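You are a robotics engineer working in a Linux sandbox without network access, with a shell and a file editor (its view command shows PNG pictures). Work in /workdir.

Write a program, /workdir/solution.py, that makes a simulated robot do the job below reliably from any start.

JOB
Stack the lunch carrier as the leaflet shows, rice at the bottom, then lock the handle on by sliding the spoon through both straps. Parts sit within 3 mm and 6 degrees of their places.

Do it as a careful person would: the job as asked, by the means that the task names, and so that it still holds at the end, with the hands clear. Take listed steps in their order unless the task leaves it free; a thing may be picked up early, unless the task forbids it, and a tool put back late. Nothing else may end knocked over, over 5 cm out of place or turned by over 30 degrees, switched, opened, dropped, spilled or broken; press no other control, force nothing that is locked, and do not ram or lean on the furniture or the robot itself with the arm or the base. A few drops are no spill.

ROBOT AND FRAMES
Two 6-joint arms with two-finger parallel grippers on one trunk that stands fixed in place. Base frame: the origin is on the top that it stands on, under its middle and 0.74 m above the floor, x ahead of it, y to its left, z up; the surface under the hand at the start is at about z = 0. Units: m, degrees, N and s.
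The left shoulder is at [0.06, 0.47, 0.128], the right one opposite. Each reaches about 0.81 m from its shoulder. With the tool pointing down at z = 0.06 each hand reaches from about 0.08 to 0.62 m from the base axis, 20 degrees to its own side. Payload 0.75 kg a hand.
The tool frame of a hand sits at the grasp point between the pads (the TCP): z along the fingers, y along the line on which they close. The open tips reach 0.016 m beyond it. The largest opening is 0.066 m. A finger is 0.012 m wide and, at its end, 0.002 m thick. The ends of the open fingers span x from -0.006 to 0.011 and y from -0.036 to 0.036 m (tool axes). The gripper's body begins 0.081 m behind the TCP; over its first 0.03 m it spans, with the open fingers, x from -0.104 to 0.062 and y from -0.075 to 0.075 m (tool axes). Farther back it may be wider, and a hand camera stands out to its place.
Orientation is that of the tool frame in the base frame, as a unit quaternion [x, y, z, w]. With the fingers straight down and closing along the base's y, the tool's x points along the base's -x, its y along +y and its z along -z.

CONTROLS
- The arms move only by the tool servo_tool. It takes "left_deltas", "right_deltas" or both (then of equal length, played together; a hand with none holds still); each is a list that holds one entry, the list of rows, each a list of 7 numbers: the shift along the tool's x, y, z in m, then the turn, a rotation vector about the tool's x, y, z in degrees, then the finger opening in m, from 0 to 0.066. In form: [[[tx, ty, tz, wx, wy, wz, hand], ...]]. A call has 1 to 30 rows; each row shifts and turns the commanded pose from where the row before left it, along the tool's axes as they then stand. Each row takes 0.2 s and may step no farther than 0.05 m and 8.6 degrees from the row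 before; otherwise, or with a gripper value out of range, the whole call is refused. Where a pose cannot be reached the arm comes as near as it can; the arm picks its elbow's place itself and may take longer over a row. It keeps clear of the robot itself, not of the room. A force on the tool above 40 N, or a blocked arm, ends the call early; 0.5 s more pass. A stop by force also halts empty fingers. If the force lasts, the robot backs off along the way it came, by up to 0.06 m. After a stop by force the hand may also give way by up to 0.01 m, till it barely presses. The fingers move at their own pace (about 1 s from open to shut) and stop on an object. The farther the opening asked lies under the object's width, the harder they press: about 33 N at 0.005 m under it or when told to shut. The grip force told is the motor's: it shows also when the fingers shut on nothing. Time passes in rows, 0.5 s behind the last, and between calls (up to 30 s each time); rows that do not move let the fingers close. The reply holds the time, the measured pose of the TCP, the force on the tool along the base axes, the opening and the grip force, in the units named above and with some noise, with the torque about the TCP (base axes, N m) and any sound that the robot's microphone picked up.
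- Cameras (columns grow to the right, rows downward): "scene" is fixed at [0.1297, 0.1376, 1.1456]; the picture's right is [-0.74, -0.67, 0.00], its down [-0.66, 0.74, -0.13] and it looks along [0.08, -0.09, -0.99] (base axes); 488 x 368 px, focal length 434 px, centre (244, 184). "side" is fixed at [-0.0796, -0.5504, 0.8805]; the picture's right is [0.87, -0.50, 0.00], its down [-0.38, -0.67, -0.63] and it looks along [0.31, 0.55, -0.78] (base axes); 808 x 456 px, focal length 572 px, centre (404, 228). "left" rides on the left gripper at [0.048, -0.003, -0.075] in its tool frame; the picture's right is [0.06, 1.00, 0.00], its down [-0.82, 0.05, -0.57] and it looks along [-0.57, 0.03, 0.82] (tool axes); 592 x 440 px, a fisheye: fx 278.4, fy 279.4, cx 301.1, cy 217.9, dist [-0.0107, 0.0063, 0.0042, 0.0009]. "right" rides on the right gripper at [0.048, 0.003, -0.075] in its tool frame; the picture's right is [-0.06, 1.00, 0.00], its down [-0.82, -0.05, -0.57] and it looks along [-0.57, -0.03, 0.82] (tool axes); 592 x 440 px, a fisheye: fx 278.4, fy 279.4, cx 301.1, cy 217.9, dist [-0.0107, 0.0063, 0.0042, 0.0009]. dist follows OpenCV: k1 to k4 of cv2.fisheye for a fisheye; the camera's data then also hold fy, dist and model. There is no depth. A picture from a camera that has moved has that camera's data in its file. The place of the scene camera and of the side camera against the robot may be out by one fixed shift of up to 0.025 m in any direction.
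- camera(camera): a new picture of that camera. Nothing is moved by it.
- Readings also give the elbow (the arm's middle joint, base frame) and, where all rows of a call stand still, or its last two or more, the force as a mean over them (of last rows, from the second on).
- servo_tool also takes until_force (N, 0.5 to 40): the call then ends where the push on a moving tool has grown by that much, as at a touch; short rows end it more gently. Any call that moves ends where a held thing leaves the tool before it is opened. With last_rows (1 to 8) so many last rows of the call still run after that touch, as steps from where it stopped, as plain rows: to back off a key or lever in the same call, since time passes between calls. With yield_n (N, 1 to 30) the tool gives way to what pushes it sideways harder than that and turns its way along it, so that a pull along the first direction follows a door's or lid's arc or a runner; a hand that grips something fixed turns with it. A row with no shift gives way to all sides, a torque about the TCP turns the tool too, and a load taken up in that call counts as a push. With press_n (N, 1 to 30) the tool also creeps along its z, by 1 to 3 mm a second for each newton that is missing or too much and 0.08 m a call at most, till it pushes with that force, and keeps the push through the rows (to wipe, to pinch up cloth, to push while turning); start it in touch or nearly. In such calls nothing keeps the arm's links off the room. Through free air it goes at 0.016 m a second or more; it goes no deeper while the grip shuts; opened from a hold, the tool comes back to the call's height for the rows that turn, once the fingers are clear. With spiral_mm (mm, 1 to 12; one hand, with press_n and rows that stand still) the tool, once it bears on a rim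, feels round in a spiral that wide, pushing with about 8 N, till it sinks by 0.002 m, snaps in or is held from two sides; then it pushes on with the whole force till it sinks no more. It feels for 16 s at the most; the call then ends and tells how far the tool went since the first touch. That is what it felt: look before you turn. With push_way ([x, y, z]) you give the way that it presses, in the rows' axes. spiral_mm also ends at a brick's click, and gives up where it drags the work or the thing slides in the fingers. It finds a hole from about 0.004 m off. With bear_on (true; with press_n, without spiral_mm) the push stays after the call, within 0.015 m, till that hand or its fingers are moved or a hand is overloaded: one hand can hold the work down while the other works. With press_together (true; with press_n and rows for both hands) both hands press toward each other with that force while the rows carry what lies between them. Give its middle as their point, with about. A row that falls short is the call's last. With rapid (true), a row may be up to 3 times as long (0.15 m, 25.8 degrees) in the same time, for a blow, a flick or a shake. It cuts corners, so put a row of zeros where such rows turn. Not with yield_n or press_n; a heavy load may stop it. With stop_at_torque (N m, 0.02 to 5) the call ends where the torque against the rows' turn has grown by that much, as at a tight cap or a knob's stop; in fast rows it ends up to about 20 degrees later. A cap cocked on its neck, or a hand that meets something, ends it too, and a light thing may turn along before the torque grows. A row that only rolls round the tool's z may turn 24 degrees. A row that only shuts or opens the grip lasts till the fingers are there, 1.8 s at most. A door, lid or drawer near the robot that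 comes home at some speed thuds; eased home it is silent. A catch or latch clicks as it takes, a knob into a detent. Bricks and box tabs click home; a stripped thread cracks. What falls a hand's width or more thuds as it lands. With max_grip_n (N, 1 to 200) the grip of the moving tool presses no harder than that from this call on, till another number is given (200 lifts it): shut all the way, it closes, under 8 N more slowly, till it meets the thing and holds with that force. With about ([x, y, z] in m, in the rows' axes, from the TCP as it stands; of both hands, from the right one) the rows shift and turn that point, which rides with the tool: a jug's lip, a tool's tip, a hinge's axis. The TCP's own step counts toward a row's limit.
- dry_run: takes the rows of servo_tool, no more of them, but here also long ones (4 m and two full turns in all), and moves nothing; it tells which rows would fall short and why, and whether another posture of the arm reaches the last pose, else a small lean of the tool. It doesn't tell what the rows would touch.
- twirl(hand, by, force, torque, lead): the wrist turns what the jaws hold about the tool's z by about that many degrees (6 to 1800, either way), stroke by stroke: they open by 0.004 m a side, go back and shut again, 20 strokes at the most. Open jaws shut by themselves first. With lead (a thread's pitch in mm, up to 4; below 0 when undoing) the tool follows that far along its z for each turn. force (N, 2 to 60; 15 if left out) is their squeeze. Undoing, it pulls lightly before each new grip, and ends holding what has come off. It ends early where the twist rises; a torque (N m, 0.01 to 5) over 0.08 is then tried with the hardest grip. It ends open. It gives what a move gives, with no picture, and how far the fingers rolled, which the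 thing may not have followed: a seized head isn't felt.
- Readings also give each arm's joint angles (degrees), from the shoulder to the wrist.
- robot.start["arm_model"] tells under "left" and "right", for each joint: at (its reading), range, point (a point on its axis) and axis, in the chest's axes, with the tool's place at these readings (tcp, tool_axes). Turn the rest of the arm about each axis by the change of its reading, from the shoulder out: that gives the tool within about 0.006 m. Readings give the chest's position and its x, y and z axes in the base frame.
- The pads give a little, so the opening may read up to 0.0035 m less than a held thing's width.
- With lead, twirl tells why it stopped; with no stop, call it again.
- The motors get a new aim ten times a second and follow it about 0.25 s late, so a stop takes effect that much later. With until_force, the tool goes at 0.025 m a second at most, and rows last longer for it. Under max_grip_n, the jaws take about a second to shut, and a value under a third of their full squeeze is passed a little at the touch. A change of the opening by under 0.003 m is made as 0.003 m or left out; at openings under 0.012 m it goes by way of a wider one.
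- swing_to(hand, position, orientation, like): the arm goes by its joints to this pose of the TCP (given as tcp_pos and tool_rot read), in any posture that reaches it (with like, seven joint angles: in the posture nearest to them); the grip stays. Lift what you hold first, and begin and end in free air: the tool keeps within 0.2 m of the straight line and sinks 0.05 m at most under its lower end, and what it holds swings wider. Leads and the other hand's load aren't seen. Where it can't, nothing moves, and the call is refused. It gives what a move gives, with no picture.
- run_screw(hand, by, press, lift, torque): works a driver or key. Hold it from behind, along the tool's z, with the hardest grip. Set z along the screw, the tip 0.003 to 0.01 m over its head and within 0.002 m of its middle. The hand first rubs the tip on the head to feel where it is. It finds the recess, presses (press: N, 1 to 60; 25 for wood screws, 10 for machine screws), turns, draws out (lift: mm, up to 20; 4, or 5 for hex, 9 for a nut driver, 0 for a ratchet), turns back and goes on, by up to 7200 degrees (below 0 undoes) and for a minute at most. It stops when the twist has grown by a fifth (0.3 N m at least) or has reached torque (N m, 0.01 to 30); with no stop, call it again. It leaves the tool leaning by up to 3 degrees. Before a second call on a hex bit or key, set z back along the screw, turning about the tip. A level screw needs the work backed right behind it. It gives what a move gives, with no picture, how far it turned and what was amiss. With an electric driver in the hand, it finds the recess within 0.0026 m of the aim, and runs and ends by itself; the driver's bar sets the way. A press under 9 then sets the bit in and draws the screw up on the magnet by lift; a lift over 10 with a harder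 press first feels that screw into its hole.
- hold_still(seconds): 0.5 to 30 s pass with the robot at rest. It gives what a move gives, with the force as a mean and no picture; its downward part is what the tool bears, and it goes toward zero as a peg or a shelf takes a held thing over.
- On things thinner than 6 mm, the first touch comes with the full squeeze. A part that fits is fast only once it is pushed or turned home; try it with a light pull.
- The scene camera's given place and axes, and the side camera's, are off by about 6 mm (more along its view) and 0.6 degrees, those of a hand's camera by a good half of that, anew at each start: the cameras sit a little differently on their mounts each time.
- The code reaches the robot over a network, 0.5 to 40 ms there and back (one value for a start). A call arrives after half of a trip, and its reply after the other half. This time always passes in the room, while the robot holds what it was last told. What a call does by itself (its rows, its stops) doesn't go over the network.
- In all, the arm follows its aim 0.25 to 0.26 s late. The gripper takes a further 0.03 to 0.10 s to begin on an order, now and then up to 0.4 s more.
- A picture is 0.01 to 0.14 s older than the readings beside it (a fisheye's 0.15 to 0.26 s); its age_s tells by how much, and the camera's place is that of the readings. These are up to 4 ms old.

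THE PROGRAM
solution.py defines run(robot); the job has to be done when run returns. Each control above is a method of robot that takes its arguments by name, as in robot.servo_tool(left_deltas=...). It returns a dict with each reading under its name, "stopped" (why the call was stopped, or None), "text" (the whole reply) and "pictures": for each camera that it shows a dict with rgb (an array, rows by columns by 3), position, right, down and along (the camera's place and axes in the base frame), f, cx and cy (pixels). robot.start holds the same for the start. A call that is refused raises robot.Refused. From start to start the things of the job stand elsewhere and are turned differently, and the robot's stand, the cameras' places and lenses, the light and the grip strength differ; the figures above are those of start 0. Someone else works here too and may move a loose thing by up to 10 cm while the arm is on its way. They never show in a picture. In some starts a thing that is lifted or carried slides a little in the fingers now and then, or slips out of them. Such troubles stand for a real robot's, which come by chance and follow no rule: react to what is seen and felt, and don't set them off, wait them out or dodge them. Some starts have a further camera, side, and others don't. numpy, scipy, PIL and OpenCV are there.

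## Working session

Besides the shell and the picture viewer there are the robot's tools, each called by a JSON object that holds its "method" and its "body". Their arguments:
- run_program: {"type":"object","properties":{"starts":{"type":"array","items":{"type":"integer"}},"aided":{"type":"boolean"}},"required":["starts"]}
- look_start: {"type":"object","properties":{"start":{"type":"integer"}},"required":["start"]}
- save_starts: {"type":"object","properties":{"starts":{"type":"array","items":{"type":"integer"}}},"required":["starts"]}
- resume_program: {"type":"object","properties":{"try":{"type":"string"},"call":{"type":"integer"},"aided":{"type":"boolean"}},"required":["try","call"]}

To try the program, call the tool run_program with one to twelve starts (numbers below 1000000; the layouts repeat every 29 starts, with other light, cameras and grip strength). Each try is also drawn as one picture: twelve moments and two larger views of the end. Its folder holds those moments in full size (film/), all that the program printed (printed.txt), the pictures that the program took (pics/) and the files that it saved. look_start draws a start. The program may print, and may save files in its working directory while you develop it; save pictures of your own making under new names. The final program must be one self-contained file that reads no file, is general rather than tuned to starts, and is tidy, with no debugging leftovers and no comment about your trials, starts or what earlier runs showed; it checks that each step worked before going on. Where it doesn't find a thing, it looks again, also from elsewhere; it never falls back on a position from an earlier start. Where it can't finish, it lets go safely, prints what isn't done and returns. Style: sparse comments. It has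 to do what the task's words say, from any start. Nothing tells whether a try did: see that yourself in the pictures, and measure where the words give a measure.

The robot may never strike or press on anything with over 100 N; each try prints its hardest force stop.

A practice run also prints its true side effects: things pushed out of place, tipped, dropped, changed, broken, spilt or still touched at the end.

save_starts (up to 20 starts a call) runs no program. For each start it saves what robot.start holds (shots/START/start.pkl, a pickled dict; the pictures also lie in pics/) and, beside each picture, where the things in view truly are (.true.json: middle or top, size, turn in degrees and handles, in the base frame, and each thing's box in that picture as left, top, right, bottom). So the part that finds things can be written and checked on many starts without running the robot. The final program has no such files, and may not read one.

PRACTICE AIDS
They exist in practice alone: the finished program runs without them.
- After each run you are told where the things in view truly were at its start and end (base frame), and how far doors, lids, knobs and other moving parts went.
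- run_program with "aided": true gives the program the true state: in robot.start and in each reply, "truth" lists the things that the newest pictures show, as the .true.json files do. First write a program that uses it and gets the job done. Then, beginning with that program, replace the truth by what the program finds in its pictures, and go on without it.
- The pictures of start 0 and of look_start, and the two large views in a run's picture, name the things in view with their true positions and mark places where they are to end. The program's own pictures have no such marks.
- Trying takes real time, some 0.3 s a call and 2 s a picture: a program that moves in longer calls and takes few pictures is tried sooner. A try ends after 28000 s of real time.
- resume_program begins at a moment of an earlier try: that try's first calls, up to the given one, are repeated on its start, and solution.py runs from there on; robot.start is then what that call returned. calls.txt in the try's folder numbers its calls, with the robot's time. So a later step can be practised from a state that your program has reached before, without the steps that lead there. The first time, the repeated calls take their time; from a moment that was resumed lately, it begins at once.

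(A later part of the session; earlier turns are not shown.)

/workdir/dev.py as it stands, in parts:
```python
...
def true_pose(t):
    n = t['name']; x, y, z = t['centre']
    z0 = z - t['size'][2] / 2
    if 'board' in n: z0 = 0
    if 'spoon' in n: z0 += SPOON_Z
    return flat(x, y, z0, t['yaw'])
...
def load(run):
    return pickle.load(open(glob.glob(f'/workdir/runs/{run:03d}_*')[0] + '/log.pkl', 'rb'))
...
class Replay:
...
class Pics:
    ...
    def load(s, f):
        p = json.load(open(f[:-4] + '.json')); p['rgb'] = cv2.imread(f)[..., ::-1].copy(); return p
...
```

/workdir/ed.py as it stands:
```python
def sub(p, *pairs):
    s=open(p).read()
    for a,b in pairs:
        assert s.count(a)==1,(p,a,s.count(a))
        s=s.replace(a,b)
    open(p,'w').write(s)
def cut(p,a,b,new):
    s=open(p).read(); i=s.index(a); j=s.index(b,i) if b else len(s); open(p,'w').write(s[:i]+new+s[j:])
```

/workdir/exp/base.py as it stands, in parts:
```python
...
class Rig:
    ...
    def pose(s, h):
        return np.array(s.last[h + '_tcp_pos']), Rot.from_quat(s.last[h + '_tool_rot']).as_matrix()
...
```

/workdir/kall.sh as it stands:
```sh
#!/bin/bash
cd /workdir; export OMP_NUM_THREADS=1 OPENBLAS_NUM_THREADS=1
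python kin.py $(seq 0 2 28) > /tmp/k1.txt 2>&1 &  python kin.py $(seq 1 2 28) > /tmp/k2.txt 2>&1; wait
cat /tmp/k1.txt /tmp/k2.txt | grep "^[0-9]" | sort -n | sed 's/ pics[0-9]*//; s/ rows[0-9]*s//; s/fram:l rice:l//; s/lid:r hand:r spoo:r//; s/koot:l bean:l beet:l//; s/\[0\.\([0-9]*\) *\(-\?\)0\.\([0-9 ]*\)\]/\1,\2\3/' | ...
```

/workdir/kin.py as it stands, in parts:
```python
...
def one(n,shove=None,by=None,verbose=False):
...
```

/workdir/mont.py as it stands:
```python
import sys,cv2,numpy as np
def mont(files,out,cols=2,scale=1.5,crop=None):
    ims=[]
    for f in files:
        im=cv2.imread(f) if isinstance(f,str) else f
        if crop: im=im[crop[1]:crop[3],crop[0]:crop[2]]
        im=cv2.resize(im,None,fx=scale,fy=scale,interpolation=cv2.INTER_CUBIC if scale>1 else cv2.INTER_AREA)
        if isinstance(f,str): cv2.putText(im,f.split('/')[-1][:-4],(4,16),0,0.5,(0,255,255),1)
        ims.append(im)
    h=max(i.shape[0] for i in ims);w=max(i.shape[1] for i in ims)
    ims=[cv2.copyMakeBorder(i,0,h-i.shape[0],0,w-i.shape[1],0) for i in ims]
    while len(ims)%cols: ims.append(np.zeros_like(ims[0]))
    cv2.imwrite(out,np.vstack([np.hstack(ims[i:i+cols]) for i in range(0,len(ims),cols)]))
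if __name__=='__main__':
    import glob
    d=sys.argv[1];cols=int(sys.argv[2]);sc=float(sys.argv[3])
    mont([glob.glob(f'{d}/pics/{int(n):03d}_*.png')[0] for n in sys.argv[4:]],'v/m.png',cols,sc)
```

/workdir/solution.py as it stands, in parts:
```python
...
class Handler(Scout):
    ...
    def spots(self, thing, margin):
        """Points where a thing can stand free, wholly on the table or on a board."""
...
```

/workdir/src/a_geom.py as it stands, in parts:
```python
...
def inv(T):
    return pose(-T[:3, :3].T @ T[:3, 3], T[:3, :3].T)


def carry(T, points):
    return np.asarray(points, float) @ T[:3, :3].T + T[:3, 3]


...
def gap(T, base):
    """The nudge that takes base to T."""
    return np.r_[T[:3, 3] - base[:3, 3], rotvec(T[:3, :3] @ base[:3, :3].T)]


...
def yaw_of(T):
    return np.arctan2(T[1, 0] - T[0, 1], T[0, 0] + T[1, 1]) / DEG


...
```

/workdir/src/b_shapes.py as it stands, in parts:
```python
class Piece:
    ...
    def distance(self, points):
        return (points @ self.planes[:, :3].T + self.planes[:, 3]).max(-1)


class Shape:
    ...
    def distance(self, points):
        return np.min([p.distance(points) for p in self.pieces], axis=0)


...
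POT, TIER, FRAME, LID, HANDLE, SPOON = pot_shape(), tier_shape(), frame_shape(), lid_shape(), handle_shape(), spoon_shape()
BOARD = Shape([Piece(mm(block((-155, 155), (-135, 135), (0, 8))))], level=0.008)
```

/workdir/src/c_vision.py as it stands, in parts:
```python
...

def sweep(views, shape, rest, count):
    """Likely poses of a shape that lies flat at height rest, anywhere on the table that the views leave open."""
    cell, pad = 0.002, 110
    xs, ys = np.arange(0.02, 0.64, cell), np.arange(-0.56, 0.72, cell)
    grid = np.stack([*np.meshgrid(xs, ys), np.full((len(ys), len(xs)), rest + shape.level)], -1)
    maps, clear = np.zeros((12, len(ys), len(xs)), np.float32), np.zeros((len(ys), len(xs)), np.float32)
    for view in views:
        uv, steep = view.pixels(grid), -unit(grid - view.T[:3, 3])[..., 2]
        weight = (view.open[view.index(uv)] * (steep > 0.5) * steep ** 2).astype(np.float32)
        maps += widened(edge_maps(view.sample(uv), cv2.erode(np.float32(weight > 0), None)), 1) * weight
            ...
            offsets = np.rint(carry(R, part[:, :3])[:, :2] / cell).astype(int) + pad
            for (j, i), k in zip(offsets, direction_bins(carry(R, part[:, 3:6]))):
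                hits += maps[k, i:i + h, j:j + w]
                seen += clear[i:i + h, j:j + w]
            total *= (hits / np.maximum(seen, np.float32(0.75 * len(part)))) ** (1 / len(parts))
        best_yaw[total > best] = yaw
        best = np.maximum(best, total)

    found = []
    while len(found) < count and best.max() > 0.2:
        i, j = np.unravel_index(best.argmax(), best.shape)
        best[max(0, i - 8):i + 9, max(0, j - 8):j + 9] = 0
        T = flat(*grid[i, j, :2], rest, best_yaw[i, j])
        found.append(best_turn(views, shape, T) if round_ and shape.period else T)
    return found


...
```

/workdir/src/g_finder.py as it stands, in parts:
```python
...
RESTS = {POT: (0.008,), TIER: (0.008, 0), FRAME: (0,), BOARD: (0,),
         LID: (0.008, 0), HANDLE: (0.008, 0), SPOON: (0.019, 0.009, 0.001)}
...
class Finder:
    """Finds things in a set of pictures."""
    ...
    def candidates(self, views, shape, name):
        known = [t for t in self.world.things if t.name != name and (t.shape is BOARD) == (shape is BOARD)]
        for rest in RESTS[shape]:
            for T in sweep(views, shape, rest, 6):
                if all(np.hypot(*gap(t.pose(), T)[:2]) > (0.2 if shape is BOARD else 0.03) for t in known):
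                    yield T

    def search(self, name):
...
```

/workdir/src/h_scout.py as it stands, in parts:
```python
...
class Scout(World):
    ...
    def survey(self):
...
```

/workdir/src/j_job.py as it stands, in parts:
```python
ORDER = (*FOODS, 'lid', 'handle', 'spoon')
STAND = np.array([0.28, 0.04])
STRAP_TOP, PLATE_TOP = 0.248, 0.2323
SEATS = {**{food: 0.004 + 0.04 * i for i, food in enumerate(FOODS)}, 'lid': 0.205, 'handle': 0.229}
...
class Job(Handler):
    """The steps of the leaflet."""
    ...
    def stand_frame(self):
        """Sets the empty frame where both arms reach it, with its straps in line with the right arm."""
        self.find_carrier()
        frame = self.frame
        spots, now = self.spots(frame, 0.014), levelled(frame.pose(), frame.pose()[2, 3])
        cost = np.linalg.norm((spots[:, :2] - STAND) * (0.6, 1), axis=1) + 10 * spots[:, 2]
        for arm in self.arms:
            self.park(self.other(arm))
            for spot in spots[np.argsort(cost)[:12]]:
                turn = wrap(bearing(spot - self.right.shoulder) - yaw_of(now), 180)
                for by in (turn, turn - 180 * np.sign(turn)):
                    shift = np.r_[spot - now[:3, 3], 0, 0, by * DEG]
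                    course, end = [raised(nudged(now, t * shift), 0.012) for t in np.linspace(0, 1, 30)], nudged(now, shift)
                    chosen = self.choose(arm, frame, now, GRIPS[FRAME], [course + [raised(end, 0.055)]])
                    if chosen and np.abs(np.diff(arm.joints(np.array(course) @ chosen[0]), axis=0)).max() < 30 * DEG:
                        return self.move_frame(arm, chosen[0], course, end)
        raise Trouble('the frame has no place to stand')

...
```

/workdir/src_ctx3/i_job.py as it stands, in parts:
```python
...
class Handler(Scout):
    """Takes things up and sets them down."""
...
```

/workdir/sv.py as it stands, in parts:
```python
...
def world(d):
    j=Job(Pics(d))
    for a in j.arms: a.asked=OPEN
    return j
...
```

{"method": "run_program", "body": {"starts": [2966,2964,2961,2937], "aided": true}}

```text
start 2966: the program ran to its end; ended at 33 s after 20 calls; force stops 0; side effects: none; picture: runs/037_start2966/film.png
truly, at the start (base frame, m): carrier frame middle [0.322, 0.067, 0.124], turned 83.0 degrees; rice tier middle [0.427, 0.243, 0.031], turned 27.0 degrees; sambar tier middle [0.239, -0.097, 0.031], turned -11.0 degrees; kootu tier middle [0.256, 0.48, 0.031], turned -150.0 degrees; beans tier middle [0.216, 0.279, 0.031], turned -173.0 degrees; beetroot tier middle [0.479, 0.42, 0.03], turned 117.0 degrees; carrier lid middle [0.246, -0.256, 0.02], turned 126.0 degrees; carrier handle middle [0.385, -0.115, 0.037], turned -90.0 degrees; locking spoon middle [0.453, -0.222, 0.019], turned -90.0 degrees; draining board middle [0.345, -0.185, 0.01], turned -90.0 degrees; lunch carrier leaflet middle [0.633, 0.083, 0.133], turned -91.0 degrees; draining board middle [0.338, 0.346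, 0.004], turned -90.0 degrees
truly, at the end (base frame, m): carrier frame middle [0.322, 0.067, 0.124], turned 83.0 degrees; rice tier middle [0.427, 0.243, 0.031], turned 27.0 degrees; sambar tier middle [0.239, -0.097, 0.031], turned -11.0 degrees; kootu tier middle [0.256, 0.48, 0.031], turned -150.0 degrees; beans tier middle [0.216, 0.279, 0.031], turned -173.0 degrees; beetroot tier middle [0.479, 0.42, 0.03], turned 117.0 degrees; carrier lid middle [0.246, -0.256, 0.02], turned 126.0 degrees; carrier handle middle [0.385, -0.115, 0.037], turned -90.0 degrees; locking spoon middle [0.453, -0.222, 0.019], turned -90.0 degrees; draining board middle [0.345, -0.185, 0.01], turned -90.0 degrees; draining board middle [0.338, 0.346, 0.004], turned -90.0 degrees; lunch carrier leaflet middle [0.633, 0.083, 0.133], turned -91.0 degrees
board [-1.  0.] 0
other board [  43. -241.] 90
spot [0.14 0.04 0.  ]

start 2964: the program ran to its end; ended at 32 s after 20 calls; force stops 0; side effects: none; picture: runs/037_start2964/film.png
truly, at the start (base frame, m): carrier frame middle [0.31, 0.08, 0.124], turned -90.0 degrees; rice tier middle [0.421, 0.28, 0.031], turned -97.0 degrees; sambar tier middle [0.232, -0.139, 0.031], turned -172.0 degrees; kootu tier middle [0.239, 0.486, 0.031], turned 148.0 degrees; beans tier middle [0.287, 0.284, 0.031], turned 70.0 degrees; beetroot tier middle [0.45, 0.462, 0.031], turned 19.0 degrees; carrier lid middle [0.322, -0.334, 0.02], turned 78.0 degrees; carrier handle middle [0.417, -0.051, 0.037], turned -177.0 degrees; locking spoon middle [0.456, -0.234, 0.019], turned -89.0 degrees; draining board middle [0.347, -0.199, 0.01], turned -89.0 degrees; draining board middle [0.359, 0.368, 0.004], turned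 -97.0 degrees; lunch carrier leaflet middle [0.636, 0.146, 0.133], turned -88.0 degrees
truly, at the end (base frame, m): carrier frame middle [0.31, 0.08, 0.124], turned -90.0 degrees; rice tier middle [0.421, 0.28, 0.031], turned -97.0 degrees; sambar tier middle [0.232, -0.139, 0.031], turned -172.0 degrees; kootu tier middle [0.239, 0.486, 0.031], turned 148.0 degrees; beans tier middle [0.287, 0.284, 0.031], turned 70.0 degrees; beetroot tier middle [0.45, 0.462, 0.031], turned 19.0 degrees; carrier lid middle [0.322, -0.334, 0.02], turned 78.0 degrees; carrier handle middle [0.417, -0.051, 0.037], turned -177.0 degrees; locking spoon middle [0.456, -0.234, 0.019], turned -89.0 degrees; draining board middle [0.347, -0.199, 0.01], turned -89.0 degrees; draining board middle [0.359, 0.368, 0.004], turned -97.0 degrees; lunch carrier leaflet middle [0.636, 0.146, 0.133], turned -88.0 degrees
board [ 1. -1.] 1
other board [-1.  0.] 0
spot [0.28 0.04 0.  ]

start 2961: the program ran to its end; ended at 32 s after 20 calls; force stops 0; side effects: none; picture: runs/037_start2961/film.png
truly, at the start (base frame, m): carrier frame middle [0.363, 0.096, 0.124], turned 17.0 degrees; rice tier middle [0.431, 0.297, 0.031], turned -21.0 degrees; sambar tier middle [0.229, -0.087, 0.031], turned 71.0 degrees; kootu tier middle [0.258, 0.46, 0.031], turned 83.0 degrees; beans tier middle [0.212, 0.302, 0.031], turned -6.0 degrees; beetroot tier middle [0.431, 0.506, 0.031], turned -179.0 degrees; carrier lid middle [0.338, -0.346, 0.019], turned -74.0 degrees; carrier handle middle [0.385, -0.115, 0.037], turned -90.0 degrees; locking spoon middle [0.453, -0.223, 0.019], turned -90.0 degrees; draining board middle [0.345, -0.185, 0.01], turned -90.0 degrees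; lunch carrier leaflet middle [0.63, 0.039, 0.133], turned -92.0 degrees; draining board middle [0.345, 0.368, 0.004], turned -97.0 degrees
truly, at the end (base frame, m): carrier frame middle [0.363, 0.096, 0.124], turned 17.0 degrees; rice tier middle [0.431, 0.297, 0.031], turned -21.0 degrees; sambar tier middle [0.229, -0.087, 0.031], turned 71.0 degrees; kootu tier middle [0.258, 0.46, 0.031], turned 83.0 degrees; beans tier middle [0.212, 0.302, 0.031], turned -6.0 degrees; beetroot tier middle [0.431, 0.506, 0.031], turned -179.0 degrees; carrier lid middle [0.338, -0.346, 0.019], turned -74.0 degrees; carrier handle middle [0.385, -0.115, 0.037], turned -90.0 degrees; locking spoon middle [0.453, -0.223, 0.019], turned -90.0 degrees; draining board middle [0.345, 0.368, 0.004], turned -97.0 degrees; draining board middle [0.345, -0.185, 0.01], turned -90.0 degrees; lunch carrier leaflet middle [0.63, 0.039, 0.133], turned -92.0 degrees
board [1. 0.] 0
other board [3. 3.] 0
spot [0.28 0.05 0.  ]

start 2937: the program ran to its end; ended at 33 s after 20 calls; force stops 0; side effects: none; picture: runs/037_start2937/film.png
truly, at the start (base frame, m): carrier frame middle [0.323, 0.069, 0.124], turned 83.0 degrees; rice tier middle [0.427, 0.243, 0.031], turned 27.0 degrees; sambar tier middle [0.239, -0.097, 0.031], turned -11.0 degrees; kootu tier middle [0.256, 0.48, 0.031], turned -150.0 degrees; beans tier middle [0.216, 0.279, 0.031], turned -173.0 degrees; beetroot tier middle [0.48, 0.42, 0.03], turned 117.0 degrees; carrier lid middle [0.246, -0.256, 0.02], turned 126.0 degrees; carrier handle middle [0.385, -0.115, 0.037], turned -90.0 degrees; locking spoon middle [0.453, -0.223, 0.019], turned -90.0 degrees; draining board middle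 [0.345, -0.185, 0.01], turned -90.0 degrees; lunch carrier leaflet middle [0.633, 0.083, 0.133], turned -91.0 degrees; draining board middle [0.338, 0.345, 0.004], turned -90.0 degrees
truly, at the end (base frame, m): carrier frame middle [0.323, 0.069, 0.124], turned 83.0 degrees; rice tier middle [0.427, 0.243, 0.031], turned 27.0 degrees; sambar tier middle [0.239, -0.097, 0.031], turned -11.0 degrees; kootu tier middle [0.256, 0.48, 0.031], turned -150.0 degrees; beans tier middle [0.216, 0.279, 0.031], turned -173.0 degrees; beetroot tier middle [0.48, 0.42, 0.03], turned 117.0 degrees; carrier lid middle [0.246, -0.256, 0.02], turned 126.0 degrees; carrier handle middle [0.385, -0.115, 0.037], turned -90.0 degrees; locking spoon middle [0.453, -0.223, 0.019], turned -90.0 degrees; draining board middle [0.338, 0.345, 0.004], turned -90.0 degrees; draining board middle [0.345, -0.185, 0.01], turned -90.0 degrees; lunch carrier leaflet middle [0.633, 0.083, 0.133], turned -91.0 degrees
board [ 0. -3.] 0
other board [ 2. -1.] 0
spot [0.28 0.05 0.  ]
```

```bash
cd /workdir && export OMP_NUM_THREADS=1 OPENBLAS_NUM_THREADS=1; cat > t53.py <<'E'
from dev import *
import dev
_j=Finder.judge
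def judge(s,views,shape,T):
    r=_j(s,views,shape,T)
    if shape is BOARD:
        on=[t.name for t in s.world.things if t.shape is not BOARD and (np.abs(carry(inv(r[1]),t.pose()[:3,3])[:2])<(.155,.135)).all()]
        print('   ',round(r[0],2),r[1][:2,3].round(3),round(yaw_of(r[1])),on)
    return r
Finder.judge=judge
dev.note=lambda *a: print(*a) if a[0] in('search','agreement') else None
for d in sys.argv[1:]:
    r=Replay(d); j=Job(r)
    try: j.survey()
    except IndexError: print('wants more pictures')
    print({k:(t['centre'],t['yaw']) for k,t in r.truth.items() if 'board' in k})
E
python t53.py 037_start2966 037_start2937 > /tmp/a.txt & python t53.py 037_start2964 037_start2961 > /tmp/b.txt; wait; cat /tmp/a.txt /tmp/b.txt
python - <<'E'
from dev import *
for n in range(29):
    tr={}
    for f in glob.glob(f'shots/{n}/pics/*.true.json'):
        j=json.load(open(f))
        for t in (j if isinstance(j,list) else j['things']): tr[t['name']+(str(t['centre'][1]>0) if 'board' in t['name'] else '')]=t
    out=[]
    for b in [t for k,t in tr.items() if 'board' in k]:
        B=true_pose(b)
        d={k.split()[0 if 'tier' in k else 1]:BOARD.distance(carry(inv(B),np.array([[*t['centre'][:2],0.004]])))[0] for k,t in tr.items() if 'board' not in k and 'leaf' not in k}
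        out.append((sum(v<=0 for v in d.values()),round(d['frame']*1000)))
    print(n,out,end='; ')
E
```

```text
search frame [0.59, 0.16, 0.16]
search rice [0.51, 0.5, 0.17]
search handle [0.72, 0.72, 0.57]
search lid [0.43, 0.39, 0.13]
search spoon [0.66, 0.64, 0.6]
    0.78 [ 0.345 -0.184] 90 ['sambar', 'handle', 'lid', 'spoon']
    0.51 [ 0.392 -0.184] 90 ['handle', 'spoon']
    0.47 [ 0.373 -0.184] 90 ['sambar', 'handle', 'lid', 'spoon']
    0.41 [0.38  0.106] 180 ['frame']
    0.33 [0.4   0.125] 89 ['frame', 'rice']
    0.48 [ 0.324 -0.204] 0 ['sambar', 'handle', 'lid', 'spoon']
search board [0.78, 0.51, 0.48]
    0.41 [0.38  0.106] 180 ['frame']
    0.33 [0.401 0.125] 89 ['frame', 'rice']
search other board [0.41, 0.33]
agreement [(0.49, 'lspoon', 9), (0.5, 'lbeetroot', 554)]
{'draining board R': ([0.345, -0.185, 0.01], -90.0), 'draining board L': ([0.338, 0.346, 0.004], -90.0)}
search frame [0.55, 0.18, 0.16]
search rice [0.49, 0.49, 0.2]
search handle [0.64, 0.64, 0.46]
search lid [0.45, 0.42, 0.13]
search spoon [0.53, 0.51, 0.44]
    0.72 [ 0.346 -0.188] 90 ['sambar', 'handle', 'lid', 'spoon']
    0.67 [0.34  0.344] 90 ['beans', 'kootu', 'rice']
    0.43 [ 0.399 -0.189] 90 ['handle', 'spoon']
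    0.38 [0.404 0.122] 90 ['frame', 'rice']
    0.37 [0.383 0.102] 180 ['frame']
    0.45 [ 0.325 -0.208] 180 ['sambar', 'handle', 'lid', 'spoon']
search board [0.72, 0.67, 0.45]
    0.67 [0.34  0.343] 90 ['beans', 'kootu', 'rice']
    0.38 [0.404 0.122] 90 ['frame', 'rice']
    0.37 [0.383 0.102] 180 ['frame']
search other board [0.67, 0.38, 0.37]
agreement [(0.5, 'rbeetroot', 0), (0.51, 'lspoon', 6)]
{'draining board R': ([0.345, -0.185, 0.01], -90.0), 'draining board L': ([0.338, 0.345, 0.004], -90.0)}
search frame [0.56, 0.16, 0.15]
search rice [0.48, 0.48, 0.38]
search handle [0.66, 0.65, 0.4]
search lid [0.48, 0.45, 0.17]
search spoon [0.6, 0.58, 0.5]
    0.71 [ 0.348 -0.2  ] 92 ['sambar', 'handle', 'lid', 'spoon']
    0.68 [0.358 0.367] 83 ['beans', 'beetroot', 'kootu', 'rice']
    0.45 [0.375 0.345] 173 ['beans', 'beetroot', 'kootu', 'rice']
    0.45 [ 0.349 -0.227] 92 ['sambar', 'lid', 'spoon']
    0.4 [0.336 0.35 ] 174 ['beans', 'beetroot', 'kootu', 'rice']
    0.28 [0.385 0.093] 2 ['frame']
search board [0.71, 0.68, 0.45]
    0.68 [0.358 0.367] 83 ['beans', 'beetroot', 'kootu', 'rice']
    0.45 [0.375 0.345] 173 ['beans', 'beetroot', 'kootu', 'rice']
    0.29 [0.385 0.094] 2 ['frame']
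    0.4 [0.336 0.35 ] 174 ['beans', 'beetroot', 'kootu', 'rice']
search other board [0.68, 0.45, 0.4]
agreement [(0.5, 'lsambar', 257), (0.51, 'rbeetroot', 10)]
{'draining board R': ([0.347, -0.199, 0.01], -89.0), 'draining board L': ([0.359, 0.368, 0.004], -97.0)}
search frame [0.48, 0.23, 0.17]
search rice [0.53, 0.52, 0.19]
search handle [0.63, 0.63, 0.53]
search lid [0.42, 0.41, 0.2]
search spoon [0.63, 0.61, 0.56]
    0.71 [ 0.347 -0.184] 90 ['sambar', 'handle', 'spoon']
    0.39 [ 0.371 -0.164] 180 ['sambar', 'handle', 'spoon']
    0.65 [0.348 0.37 ] 83 ['beans', 'kootu', 'beetroot', 'rice']
    0.55 [ 0.347 -0.184] 90 ['sambar', 'handle', 'spoon']
    0.38 [ 0.346 -0.226] 90 ['sambar', 'handle', 'lid', 'spoon']
    0.36 [ 0.368 -0.204] 180 ['sambar', 'handle', 'spoon']
search board [0.71, 0.65, 0.55]
    0.65 [0.348 0.37 ] 83 ['beans', 'kootu', 'beetroot', 'rice']
search other board [0.65]
agreement [(0.52, 'rbeetroot', 193), (0.53, 'rrice', 148)]
{'draining board R': ([0.345, -0.185, 0.01], -90.0), 'draining board L': ([0.345, 0.368, 0.004], -97.0)}
0 [(np.int64(3), 117), (np.int64(4), 96)]; 1 [(np.int64(4), 104), (np.int64(3), 116)]; 2 [(np.int64(4), 113), (np.int64(4), 118)]; 3 [(np.int64(3), 126), (np.int64(4), 113)]; 4 [(np.int64(3), 110), (np.int64(4), 119)]; 5 [(np.int64(4), 110), (np.int64(1), 110)]; 6 [(np.int64(4), 125), (np.int64(4), 137)]; 7 [(np.int64(4), 119), (np.int64(3), 109)]; 8 [(np.int64(4), 105), (np.int64(3), 115)]; 9 [(np.int64(4), 110), (np.int64(3), 109)]; 10 [(np.int64(4), 109), (np.int64(3), 103)]; 11 [(np.int64(4), 142), (np.int64(4), 93)]; 12 [(np.int64(4), 117), (np.int64(4), 95)]; 13 [(np.int64(3), 110), (np.int64(3), 110)]; 14 [(np.int64(2), 106), (np.int64(4), 96)]; 15 [(np.int64(4), 123), (np.int64(2), 124)]; 16 [(np.int64(3), 113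), (np.int64(2), 116)]; 17 [(np.int64(4), 110), (np.int64(2), 110)]; 18 [(np.int64(4), 136), (np.int64(3), 99)]; 19 [(np.int64(3), 106), (np.int64(3), 104)]; 20 [(np.int64(4), 87), (np.int64(3), 110)]; 21 [(np.int64(2), 115), (np.int64(2), 101)]; 22 [(np.int64(4), 113), (np.int64(4), 124)]; 23 [(np.int64(3), 110), (np.int64(4), 113)]; 24 [(np.int64(4), 112), (np.int64(1), 108)]; 25 [(np.int64(4), 117), (np.int64(3), 103)]; 26 [(np.int64(4), 108), (np.int64(4), 145)]; 27 [(np.int64(4), 98), (np.int64(4), 141)]; 28 [(np.int64(4), 128), (np.int64(3), 100)]; 
```

```bash
cd /workdir && export OMP_NUM_THREADS=1 OPENBLAS_NUM_THREADS=1; cp -r src src_ctx9; python - <<'E'
import ed
ed.sub('src/c_vision.py',
('''def sweep(views, shape, rest, count):
    """Likely poses of a shape that lies flat at height rest, anywhere on the table that the views leave open."""''',
'''def sweep(views, shape, rest, count, taken, berth):
    """Likely poses of a shape that lies flat at height rest where the views leave the table open, a berth from places taken."""'''),
('''    found = []
    while len(found) < count and best.max() > 0.2:''',
'''    for place in taken:
        best[np.linalg.norm(grid[..., :2] - place, axis=-1) < berth] = 0
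    found = []
    while len(found) < count and best.max() > 0.2:'''))
ed.sub('src/g_finder.py',
('''        known = [t for t in self.world.things if t.name != name and (t.shape is BOARD) == (shape is BOARD)]
        for rest in RESTS[shape]:
            for T in sweep(views, shape, rest, 6):
                if all(np.hypot(*gap(t.pose(), T)[:2]) > (0.2 if shape is BOARD else 0.03) for t in known):
                    yield T
''',
'''        rivals, berth = ((BOARD, FRAME), 0.2) if shape is BOARD else (set(RESTS) - {BOARD}, 0.03)
        taken = [t.pose()[:2, 3] for t in self.world.things if t.name != name and t.shape in rivals]
        return [T for rest in RESTS[shape] for T in sweep(views, shape, rest, 6, taken, berth)]
'''))
E
python t53.py 037_start2966 037_start2937 > /tmp/a.txt & python t53.py 037_start2964 037_start2961 > /tmp/b.txt; wait; cat /tmp/a.txt /tmp/b.txt | cut -c1-60
```

```text
search frame [0.59, 0.16, 0.16]
search rice [0.51, 0.5, 0.17]
search handle [0.72, 0.72, 0.57]
search lid [0.43, 0.39, 0.13]
search spoon [0.66, 0.64, 0.6]
    0.78 [ 0.345 -0.184] 90 ['sambar', 'handle', 'lid', 'spo
    0.51 [ 0.392 -0.184] 90 ['handle', 'spoon']
    0.47 [ 0.373 -0.184] 90 ['sambar', 'handle', 'lid', 'spo
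    0.48 [ 0.324 -0.204] 0 ['sambar', 'handle', 'lid', 'spoo
    0.58 [ 0.344 -0.184] 90 ['sambar', 'handle', 'lid', 'spo
    0.48 [ 0.323 -0.165] -180 ['sambar', 'handle', 'lid', 's
search board [0.78, 0.58, 0.51]
    0.68 [0.336 0.347] 90 ['beans', 'kootu', 'rice']
    0.33 [ 0.324 -0.475] 0 []
    0.32 [ 0.299 -0.495] 90 []
    0.33 [ 0.371 -0.495] 90 []
    0.34 [ 0.345 -0.495] 90 []
    0.36 [0.409 0.347] 90 ['beetroot', 'rice']
search other board [0.68, 0.36, 0.34]
agreement [(0.5, 'lbeetroot', 554), (0.5, 'lspoon', 9)]
{'draining board R': ([0.345, -0.185, 0.01], -90.0), 'draini
search frame [0.55, 0.18, 0.16]
search rice [0.49, 0.49, 0.2]
search handle [0.64, 0.64, 0.46]
search lid [0.45, 0.42, 0.13]
search spoon [0.53, 0.51, 0.44]
    0.72 [ 0.346 -0.188] 90 ['sambar', 'handle', 'lid', 'spo
    0.67 [0.34  0.344] 90 ['beans', 'kootu', 'rice']
    0.43 [ 0.399 -0.189] 90 ['handle', 'spoon']
    0.45 [ 0.325 -0.208] 180 ['sambar', 'handle', 'lid', 'sp
    0.4 [ 0.374 -0.188] 90 ['sambar', 'handle', 'lid', 'spoo
    0.42 [ 0.325 -0.168] 180 ['sambar', 'handle', 'lid', 'sp
search board [0.72, 0.67, 0.45]
    0.67 [0.34  0.343] 90 ['beans', 'kootu', 'rice']
    0.35 [0.412 0.343] 89 ['beetroot', 'rice']
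    0.3 [ 0.32  -0.479] 0 []
    0.45 [0.302 0.343] 90 ['beans', 'kootu', 'rice']
    0.3 [ 0.299 -0.499] 90 []
    0.39 [0.394 0.344] 89 ['beetroot', 'rice']
search other board [0.67, 0.45, 0.39]
agreement [(0.5, 'rbeetroot', 0), (0.51, 'lspoon', 6)]
{'draining board R': ([0.345, -0.185, 0.01], -90.0), 'draini
search frame [0.56, 0.16, 0.15]
search rice [0.48, 0.48, 0.38]
search handle [0.66, 0.65, 0.4]
search lid [0.48, 0.45, 0.17]
search spoon [0.6, 0.58, 0.5]
    0.71 [ 0.348 -0.2  ] 92 ['sambar', 'handle', 'lid', 'spo
    0.68 [0.358 0.367] 83 ['beans', 'beetroot', 'kootu', 'ri
    0.45 [0.375 0.345] 173 ['beans', 'beetroot', 'kootu', 'r
    0.45 [ 0.349 -0.227] 92 ['sambar', 'lid', 'spoon']
    0.4 [0.336 0.35 ] 174 ['beans', 'beetroot', 'kootu', 'ri
    0.43 [ 0.347 -0.174] 92 ['sambar', 'handle', 'spoon']
search board [0.71, 0.68, 0.45]
    0.68 [0.358 0.367] 83 ['beans', 'beetroot', 'kootu', 'ri
    0.45 [0.375 0.345] 173 ['beans', 'beetroot', 'kootu', 'r
    0.4 [0.336 0.35 ] 174 ['beans', 'beetroot', 'kootu', 'ri
    0.32 [0.403 0.363] 84 ['beans', 'beetroot', 'rice']
    0.38 [0.356 0.348] 83 ['beans', 'beetroot', 'kootu', 'ri
    0.37 [0.352 0.321] 83 ['beans', 'beetroot', 'kootu', 'ri
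search other board [0.68, 0.45, 0.4]
agreement [(0.5, 'lsambar', 257), (0.51, 'rbeetroot', 10)]
{'draining board R': ([0.347, -0.199, 0.01], -89.0), 'draini
search frame [0.48, 0.23, 0.17]
search rice [0.53, 0.52, 0.19]
search handle [0.63, 0.63, 0.53]
search lid [0.42, 0.41, 0.2]
search spoon [0.63, 0.61, 0.56]
    0.71 [ 0.347 -0.184] 90 ['sambar', 'handle', 'spoon']
    0.39 [ 0.371 -0.164] 180 ['sambar', 'handle', 'spoon']
    0.65 [0.348 0.37 ] 83 ['beans', 'kootu', 'beetroot', 'ri
    0.55 [ 0.347 -0.184] 90 ['sambar', 'handle', 'spoon']
    0.38 [ 0.346 -0.226] 90 ['sambar', 'handle', 'lid', 'spo
    0.36 [ 0.368 -0.204] 180 ['sambar', 'handle', 'spoon']
search board [0.71, 0.65, 0.55]
    0.65 [0.348 0.37 ] 83 ['beans', 'kootu', 'beetroot', 'ri
    0.48 [0.325 0.352] 173 ['beans', 'kootu', 'rice']
    0.37 [0.297 0.376] 83 ['beans', 'kootu', 'beetroot']
    0.34 [0.419 0.361] 83 ['beetroot', 'rice']
    0.39 [0.366 0.347] 173 ['beans', 'kootu', 'rice']
    0.37 [0.349 0.349] 173 ['beans', 'kootu', 'rice']
search other board [0.65, 0.48, 0.39]
agreement [(0.52, 'rbeetroot', 193), (0.53, 'rrice', 148)]
{'draining board R': ([0.345, -0.185, 0.01], -90.0), 'draini
```

```bash
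cd /workdir && cat runs/036_start2964/printed.txt; tail -3 runs/036_start2964/calls.txt; cat src/e_arm.py
```

```text
the rice is not where it was
the left arm stopped in row 6 (left hand): the held thing left the tool; the commanded pose is now the measured one
the left arm stopped in row 10 (left hand): the held thing left the tool; the commanded pose is now the measured one
the right arm stopped in row 9 (right hand): the held thing left the tool; the commanded pose is now the measured one
a pose is out of the right arm's reach
a pose is out of the right arm's reach
a pose is out of the right arm's reach
the carrier is stacked and locked
650 1170.5 s camera
651 1175.8 s servo_tool
652 1179.1 s servo_tool


class Trouble(Exception):
    pass


def attempt(action, *arguments):
    try:
        action(*arguments)
    except Trouble as trouble:
        print(trouble)


DOWN = pose(R=np.diag([-1.0, 1.0, -1.0]))
FLANGE = pose((0.1997, 0, 0)) @ turned(EY, -90) @ DOWN
UPPER_ARM, FOREARM = np.array([0.06, 0, 0.3]), 0.3
AXES = (2, 1, 1, 0, 1, 0)
LOWEST = np.array([-100, -44, 29, -100, 12, -166]) * DEG
HIGHEST = np.array([100, 66, 165, 100, 122, 166]) * DEG
ARM_ERRORS = np.r_[np.array([1.5, 0.7, 0.7, 3.5, 0.9, 2.0]) * DEG, 0.003, 0.003, 0.002]
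MOUNT_ERRORS = np.r_[0.004, 0.003, 0.005, np.full(3, 0.4 * DEG)]
WOBBLE = spread(0.8, 0.3)
OPEN = 0.066


def hinge(axis, angles):
    T = np.tile(np.eye(4), (*np.shape(angles), 1, 1))
    i, j = (axis + 1) % 3, (axis + 2) % 3
    T[..., i, i] = T[..., j, j] = np.cos(angles)
    T[..., j, i], T[..., i, j] = np.sin(angles), -np.sin(angles)
    return T


def links(shoulder, q):
    """The frames of the six joints and of the tool, for one posture or many."""
    before = (pose(shoulder), np.eye(4), pose(UPPER_ARM) @ turned(EY, -90), np.eye(4), pose(EX * FOREARM), np.eye(4))
    T, frames = np.eye(4), []
    for j, (axis, step) in enumerate(zip(AXES, before)):
        T = T @ step @ hinge(axis, q[..., j])
        frames.append(T)
    return frames + [T @ FLANGE]


def posture(shoulder, T):
    """The joint angles for one tool pose or many; out of reach the arm is taken as stretched."""
    hand = T @ inv(FLANGE)
    x, y, z = np.moveaxis(hand[..., :3, 3] - shoulder, -1, 0)
    a, b, d = np.linalg.norm(UPPER_ARM), FOREARM, np.sqrt(x * x + y * y + z * z)
    bent = np.arctan2(UPPER_ARM[0], UPPER_ARM[2])
    waist = np.arctan2(y, x)
    upper = np.arctan2(np.hypot(x, y), z) - np.arccos(np.clip((a * a + d * d - b * b) / (2 * a * d), -1, 1)) - bent
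    elbow = np.pi - np.arccos(np.clip((a * a + b * b - d * d) / (2 * a * b), -1, 1)) + bent
    M = hinge(1, np.pi / 2 - upper - elbow) @ hinge(2, -waist) @ hand
    return np.stack([waist, upper, elbow, np.arctan2(M[..., 1, 0], -M[..., 2, 0]), np.arccos(M[..., 0, 0].clip(-1, 1)),
                     np.arctan2(M[..., 0, 1], M[..., 0, 2])], -1)


def leeway(q):
    """Degrees that the nearest joint has left."""
    return np.minimum(q - LOWEST, HIGHEST - q).min(-1) / DEG


def eased(count):
    return (1 - np.cos(np.pi * np.arange(1, count + 1) / count)) / 2


def hand_balls(opening):
    """Balls (x, y, z, radius) round the gripper; the first four are its fingers' ends."""
    half = opening * 500
    finger = [(4, half + 1, 10, 6), (2, half + 5, -8, 12), (8, half + 12, -32, 15), (-10, half + 12, -38, 16),
              (10, half + 16, -60, 21), (-10, half + 16, -62, 20), (-3, 53, -96, 26), (-3, 20, -98, 29)]
    body = [(48, 0, -82, 19), (-78, 0, -100, 30), (-45, 0, -122, 30), (0, 0, -135, 36), (0, 0, -170, 36)]
    return mm([(x, side * y, z, r) for x, y, z, r in finger for side in (-1, 1)] + body)


def moved(T, balls):
    centres = balls[:, :3] @ np.swapaxes(T[..., :3, :3], -1, -2) + T[..., None, :3, 3]
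    return np.concatenate([centres, np.broadcast_to(balls[:, 3:], (*centres.shape[:-1], 1))], -1)


class Lag:
    """Learns how far each joint rests from its aim: an offset, sag under the hand and under a tier, friction, and a local rest."""

    def __init__(self):
        self.weights = DEG * np.array([[0, 0, 0, 0.1, 0, 0], [-0.8, 2.6, 0.3, 0, 1.6, 0], [0.5, -1.3, 1.1, 0.2, 0.6, 0],
                                       [0, -3, 6, 0.15, 0, 0], [0, 5, 6, 0.15, 0, 0], [0, 0, 0, 0.15, 0, 0]])
        self.local = 0.3 * DEG
        self.P = np.array([np.diag(DEG * np.array([0.3, 1.5, tier, 0.1, 0.4, 0.3])) ** 2 for tier in (0, 0.4, 0.6, 4, 4, 4)])

    @staticmethod
    def terms(q, way, load):
        frames = links(np.zeros(3), q)

        def levers(point):
            return np.array([T[:3, axis] @ np.cross(EZ, point - T[:3, 3]) for axis, T in zip(AXES, frames)])

        hand = levers((frames[4][:3, 3] + frames[6][:3, 3]) / 2)
        tier = levers(carry(frames[6], load.local[:3, 3])) if load and load.shape is TIER else np.zeros(6)
        return np.stack([np.ones(6), hand, tier, -way, -way * np.abs(hand), np.ones(6)], 1) * np.abs(way)[:, None]

    def expect(self, terms):
        return (terms * self.weights).sum(1)

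    def fade(self, travel):
        keep = np.exp(-travel / (25 * DEG))
        self.weights[:, -1] *= keep
        self.P[:, -1] *= keep
        self.P[:, :, -1] *= keep
        self.P[:, -1, -1] += self.local ** 2 * (1 - keep ** 2)

    def learn(self, terms, lag):
        linked = np.einsum('jab,jb->ja', self.P, terms)
        gain = linked / ((linked * terms).sum(1) + (0.18 * DEG) ** 2)[:, None]
        self.weights += gain * (lag - self.expect(terms)).clip(-DEG, DEG)[:, None]
        self.P -= gain[:, :, None] * linked[:, None]


class Arm:
    """One arm: its readings, its errors as the filter knows them, and its motions in true poses."""

    def __init__(self, world, side):
        self.world, self.side, self.belief = world, side, world.belief
        start = world.robot.start
        self.shoulder = np.add(start['chest position'], start['arm_model'][side]['point'][1])
        self.errors = np.zeros(9)
        self.block = self.belief.join(self, ARM_ERRORS)
        self.tool = Node(self.belief, self, np.eye(4), WOBBLE)
        self.q = None
        self.read(start)
        self.command, self.asked = self.reading, None
        self.lag = Lag()
        self.blank = View(start['pictures'][side])
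        self.blank.clear[self.blank.silhouette(finger_shape(OPEN), self.reading, 10)] = 0
        self.mount = inv(self.reading) @ self.blank.T
        self.camera = Node(self.belief, self.tool, self.mount, MOUNT_ERRORS)
        self.fingers = Node(self.belief, self.tool, np.eye(4), np.zeros(6), name='fingers')
        self.held = None

    def read(self, reply):
        self.opening = reply[self.side + '_opening']
        self.stands_at(pose(reply[self.side + '_tcp_pos'], Rotation.from_quat(reply[self.side + '_tool_rot']).as_matrix()))

    def stands_at(self, reading):
        q = posture(self.shoulder, reading)
        if self.q is not None:
            keep = np.exp(-np.linalg.norm(q - self.q) / (50 * DEG))
            self.tool.local = nudged(np.eye(4), keep * gap(self.tool.local, np.eye(4)))
            self.belief.fade(self.tool.block, keep)
            self.tool.loosen(WOBBLE * np.sqrt(1 - keep ** 2))
        self.reading, self.q = reading, q
        self.correct(0)

    def correct(self, step):
        self.errors = self.errors + step
        self.frames = self.true_links(self.q)

    def forget(self):
        """Drops all that pictures have told about this arm's errors."""
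        self.belief.fade(self.block, 0.0)
        self.belief.P[self.block, self.block] = np.diag(ARM_ERRORS ** 2)
        self.correct(-self.errors)
        self.tool.put(self, self.pose(), WOBBLE)
        self.camera.put(self.tool, self.pose() @ self.mount, MOUNT_ERRORS)

    def true_links(self, q):
        return links(self.shoulder + self.errors[6:], q + self.errors[:6])

    def pose(self):
        return self.frames[-1]

    def slopes(self, point):
        H = np.zeros((6, len(self.belief.P)))
        own = H[:, self.block]
        for j, (axis, T) in enumerate(zip(AXES, self.frames)):
            own[:, j] = np.r_[np.cross(T[:3, axis], point - T[:3, 3]), T[:3, axis]]
        own[:3, 6:] = np.eye(3)
        return H

    def joints(self, T):
        return posture(self.shoulder + self.errors[6:], T @ inv(self.tool.local)) - self.errors[:6]

    def balls(self, q, opening=None):
        frames = self.true_links(q)
        forearm = mm([(x, 0, 0, 36) for x in range(0, 301, 50)])
        upper = mm([(0, 0, z, 45) for z in (0, 80, 160, 240)])
        hand = hand_balls(self.opening if opening is None else opening)
        return np.concatenate([moved(frames[-1] @ self.tool.local, hand), moved(frames[2], forearm), moved(frames[1], upper)], -2)

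    def servo(self, rows, **options):
        for i in range(0, len(rows), 30):
            try:
                reply = self.world.robot.servo_tool(**{self.side + '_deltas': [rows[i:i + 30]]}, **options)
            except self.world.robot.Refused as refusal:
                self.command = self.reading
                raise Trouble(f'the {self.side} arm refuses a move: {refusal}')
            for arm in self.world.arms:
                arm.read(reply)
            if reply['stopped']:
                self.command = self.reading
                raise Trouble(f'the {self.side} arm {reply["stopped"]}')

    def play(self, path, free=True):
        """Goes through postures, one a row, with each joint's aim led by as much as it trails."""
        resting = self.q - posture(self.shoulder, self.command)
        way, anchor, rows = np.zeros(6), self.q, []
        for q in path:
            goes = np.abs(q - anchor) > 0.05 * DEG
            self.lag.fade(np.linalg.norm(q - anchor) + 0.75 * DEG / len(path))
            way, anchor = np.where(goes, np.sign(q - anchor), way), np.where(goes, q, anchor)
            terms = self.lag.terms(anchor, way, self.held)
            aim = links(self.shoulder, anchor - np.where(way, self.lag.expect(terms), resting))[-1]
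            step = inv(self.command) @ aim
            turn = rotvec(step[:3, :3])
            count = int(max(np.linalg.norm(step[:3, 3]) / 0.048, np.linalg.norm(turn) / (8.3 * DEG))) + 1
            for k in range(count):
                shift = spin(-turn * k / count) @ step[:3, 3] / count
                rows.append([*map(float, shift), *map(float, turn / count / DEG), self.asked])
            self.command = aim
        before = self.q
        self.servo(rows + [[0.0] * 6 + [self.asked]])
        note('move', self, before, path, way, free)
        if free:
            self.lag.learn(terms, self.q - posture(self.shoulder, self.command))

    def line(self, start, goal, pace):
        d = gap(goal, start)
        count = int(1.6 * max(np.linalg.norm(d[:3]) / pace, np.linalg.norm(d[3:]) / (300 * pace * DEG))) + 2
        return self.joints(scatter(start, eased(count)[:, None] * d))

    def glide(self, goal, pace=0.012, free=True):
        """Takes the tool straight to a pose, by pace metres a row at most; free says that it touches nothing."""
        path = self.line(self.tool.pose(), goal, pace)
        if leeway(path[-1]) < min(-4, leeway(self.q)):
            raise Trouble(f'a pose is out of the {self.side} arm\'s reach')
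        self.play(path, free)

    def withdraw(self, goal, pace):
        """Takes the tool straight out of a touch, as far toward a pose as it can go."""
        self.play(self.line(self.tool.pose(), goal, pace), free=False)

    def retreat(self, distance):
        self.withdraw(backed(self.tool.pose(), distance), 0.012)

    def miss(self, goal):
        """How far the load, or else the fingers' ends, are from where a pose would have them; height counts less."""
        points = carry(self.held.local, self.held.shape.balls[:, :3]) if self.held else hand_balls(self.opening)[:4, :3]
        return np.linalg.norm((carry(goal, points) - carry(self.tool.pose(), points)) * (1, 1, 0.6), axis=1).max()

    def settle(self, goal, within, tries):
        for _ in range(tries):
            if self.miss(goal) < within:
                return
            self.glide(goal, 0.005)

    def pause(self, **options):
        self.servo([[0.0] * 6 + [self.asked]] * 2, **options)

    def grip(self, opening):
        if opening != self.asked:
            self.asked = float(opening)
            self.pause()

    def holding(self, T):
        """The tool pose that puts the held thing at T."""
        return T @ inv(self.held.local)

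    def load_tilt(self):
        """Degrees by which the held thing has tipped since it was gripped."""
        return tilt_of(self.grasp @ self.held.local)
```

```bash
cd /workdir && export OMP_NUM_THREADS=1 OPENBLAS_NUM_THREADS=1; cat > t54.py <<'E'
from kin import *
import kin
_s=Handler.spots
for a in sys.argv[2:]:
    x,y=map(float,a.split(','))
    Handler.spots=lambda s,t,m: np.array([[x,y,0.]]) if t.shape is FRAME else _s(s,t,m)
    print(a,end=' '); one(int(sys.argv[1]))
E
python t54.py 6 $(for x in .14 .17 .2 .23 .32 .35 .38; do echo $x,.04 $x,.13; done) > /tmp/a.txt 2>&1 & python t54.py 18 $(for x in .14 .17 .2 .23 .32 .35 .38; do echo $x,.085; done) .28,0 .28,.12 .28,.15 > /tmp/b.txt 2>&1; wait; cat /tmp/a.txt /tmp/b.txt | sed 's/ pics[0-9]*//; s/ rows[0-9]*s//; s/fram:l rice:l//; s/KeyError.*\]//; s/koot:l bean:l beet:l//' | sort | cut -c1-150
```

```text
.14,.04 the left hand finds no place to look from
.14,.085 the left hand finds no place to look from
.14,.13 the left arm has no free way
.17,.04 6 ok 10s [0.17 0.04]  samb:r samb:l  lid:r hand:r spoo:r
.17,.085 18 ok 8s [0.17 0.08]  samb:l  lid:r hand:r spoo:r
.17,.13 6 ok 10s [0.17 0.13]  samb:r samb:l  lid:r hand:r spoo:r
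.2,.04 6 ok 10s [0.2  0.04]  samb:r samb:l  lid:r hand:r spoo:r
.2,.085 18 ok 9s [0.2  0.08]  samb:r samb:l  lid:r hand:r spoo:r
.2,.13 6 ok 10s [0.2  0.13]  samb:r samb:l  lid:r hand:r spoo:r
.23,.04 6 ok 10s [0.23 0.04]  samb:r samb:l  lid:r hand:r spoo:r
.23,.085 18 ok 9s [0.23 0.08]  samb:r samb:l  lid:r hand:r spoo:r
.23,.13 6 ok 9s [0.23 0.13]  samb:r samb:l  lid:r hand:r spoo:r
.28,.12 the lid is out of reach
.28,.15 the lid is out of reach
.28,0 18 ok 9s [0.28 0.  ]  samb:r samb:l  lid:r hand:r spoo:r
.32,.04 6 ok 10s [0.32 0.04]  samb:r samb:l  lid:r hand:r hand:r spoo:r
.32,.085 18 ok 7s [0.32 0.08]  samb:l  lid:r hand:r spoo:r
.32,.13 the lid is out of reach
.35,.04 6 ok 12s [0.35 0.04]  samb:r samb:l  lid:r hand:r hand:r spoo:r
.35,.085 18 ok 7s [0.35 0.08]  samb:l  lid:r hand:r tight9 spoo:r
.35,.13 the lid is out of reach
.38,.04 the rice is out of reach
.38,.085 the lid is out of reach
.38,.13 the lid is out of reach
18 FAIL   samb:l  TROUBLE the lid is out of reach TROUBLE the lid is out of reach
18 FAIL   samb:l  TROUBLE the lid is out of reach TROUBLE the lid is out of reach
18 FAIL   samb:l  TROUBLE the lid is out of reach TROUBLE the lid is out of reach
18 FAIL   samb:l  lid:r TROUBLE the left hand finds no place to look from TROUBLE the left hand finds no place to look from
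6 FAIL   samb:r samb:l  TROUBLE the lid is out of reach TROUBLE the lid is out of reach
6 FAIL   samb:r samb:l  TROUBLE the lid is out of reach TROUBLE the lid is out of reach
6 FAIL   samb:r samb:l  TROUBLE the lid is out of reach TROUBLE the lid is out of reach
6 FAIL   samb:r samb:l  lid:r TROUBLE the left hand finds no place to look from TROUBLE the left hand finds no place to look from
6 FAIL   samb:r samb:l noway slow11 TROUBLE the left arm has no free way noway slow13 TROUBLE the left arm has no free way noway slow14
6 FAIL  fram:l TROUBLE the rice is out of reach TROUBLE the rice is out of reach
the left arm has no free way
the left arm has no free way
the left hand finds no place to look from
the left hand finds no place to look from
the left hand finds no place to look from
the left hand finds no place to look from
the lid is out of reach
the lid is out of reach
the lid is out of reach
the lid is out of reach
the lid is out of reach
the lid is out of reach
the lid is out of reach
the lid is out of reach
the lid is out of reach
the lid is out of reach
the lid is out of reach
the lid is out of reach
the rice is out of reach
the rice is out of reach
```

```bash
cd /workdir && export OMP_NUM_THREADS=1 OPENBLAS_NUM_THREADS=1; python - <<'E'
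import ed
ed.sub('src/j_job.py',
('''        cost = np.linalg.norm((spots[:, :2] - STAND) * (0.6, 1), axis=1) + 10 * spots[:, 2]
''','''        too_far = np.linalg.norm(spots[:, :2] - self.right.shoulder[:2], axis=1) - FARTHEST_STAND
        cramped = np.maximum(too_far, NEAREST_STAND - spots[:, 0]).clip(0)
        cost = np.linalg.norm((spots[:, :2] - STAND) * (0.6, 1), axis=1) + 10 * spots[:, 2] + 5 * cramped
'''),
('''STAND = np.array([0.28, 0.04])
''','''# Where the frame stands best, how far that may be from the right shoulder, and how near ahead of the robot's pole.
STAND, FARTHEST_STAND, NEAREST_STAND = np.array([0.28, 0.04]), 0.6, 0.19
'''))
E
./kall.sh; python final.py; cp solution.py final_v5.py
```

```text
0 ok 8s 28,06  samb:l  
1 ok 8s 28,05  samb:l  
2 ok 8s 28,04  samb:r samb:l koot:l tight13 bean:l beet:l 
3 ok 7s 28,05  samb:l  
4 ok 9s 28,05  samb:r samb:l  
5 ok 9s 28,05  samb:r samb:l  
6 ok 9s 28,04  samb:r samb:l  
7 ok 8s 27,04  samb:r samb:l  
8 ok 7s 28,05  samb:r samb:l  
9 ok 8s 28,05  samb:r samb:l  
10 ok 7s 28,06  samb:l  
11 ok 9s 28,05  samb:r samb:l  
12 ok 9s 28,06  samb:r samb:l  
13 ok 7s 28,05  samb:l  
14 ok 7s 28,07  samb:l  
15 ok 9s 28,04  samb:r samb:l  
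16 ok 8s 24,1   samb:l  
17 ok 7s 28,05  samb:l  
18 ok 8s 27,04  samb:r samb:l  
19 ok 7s 28,05  samb:l  
20 ok 7s 28,08  samb:l  
21 ok 9s 28,05  samb:r samb:l  
22 ok 9s 28,05  samb:l  
23 ok 9s 28,05  samb:r samb:l  
24 ok 9s 28,05  samb:r samb:l  
25 ok 9s 28,05  samb:r samb:l  
26 ok 8s 28,07  samb:r samb:l  
27 ok 9s 28,05  samb:r samb:l  
28 ok 8s 28,05  samb:r samb:l  
1854 lines; unused: ['run']
```

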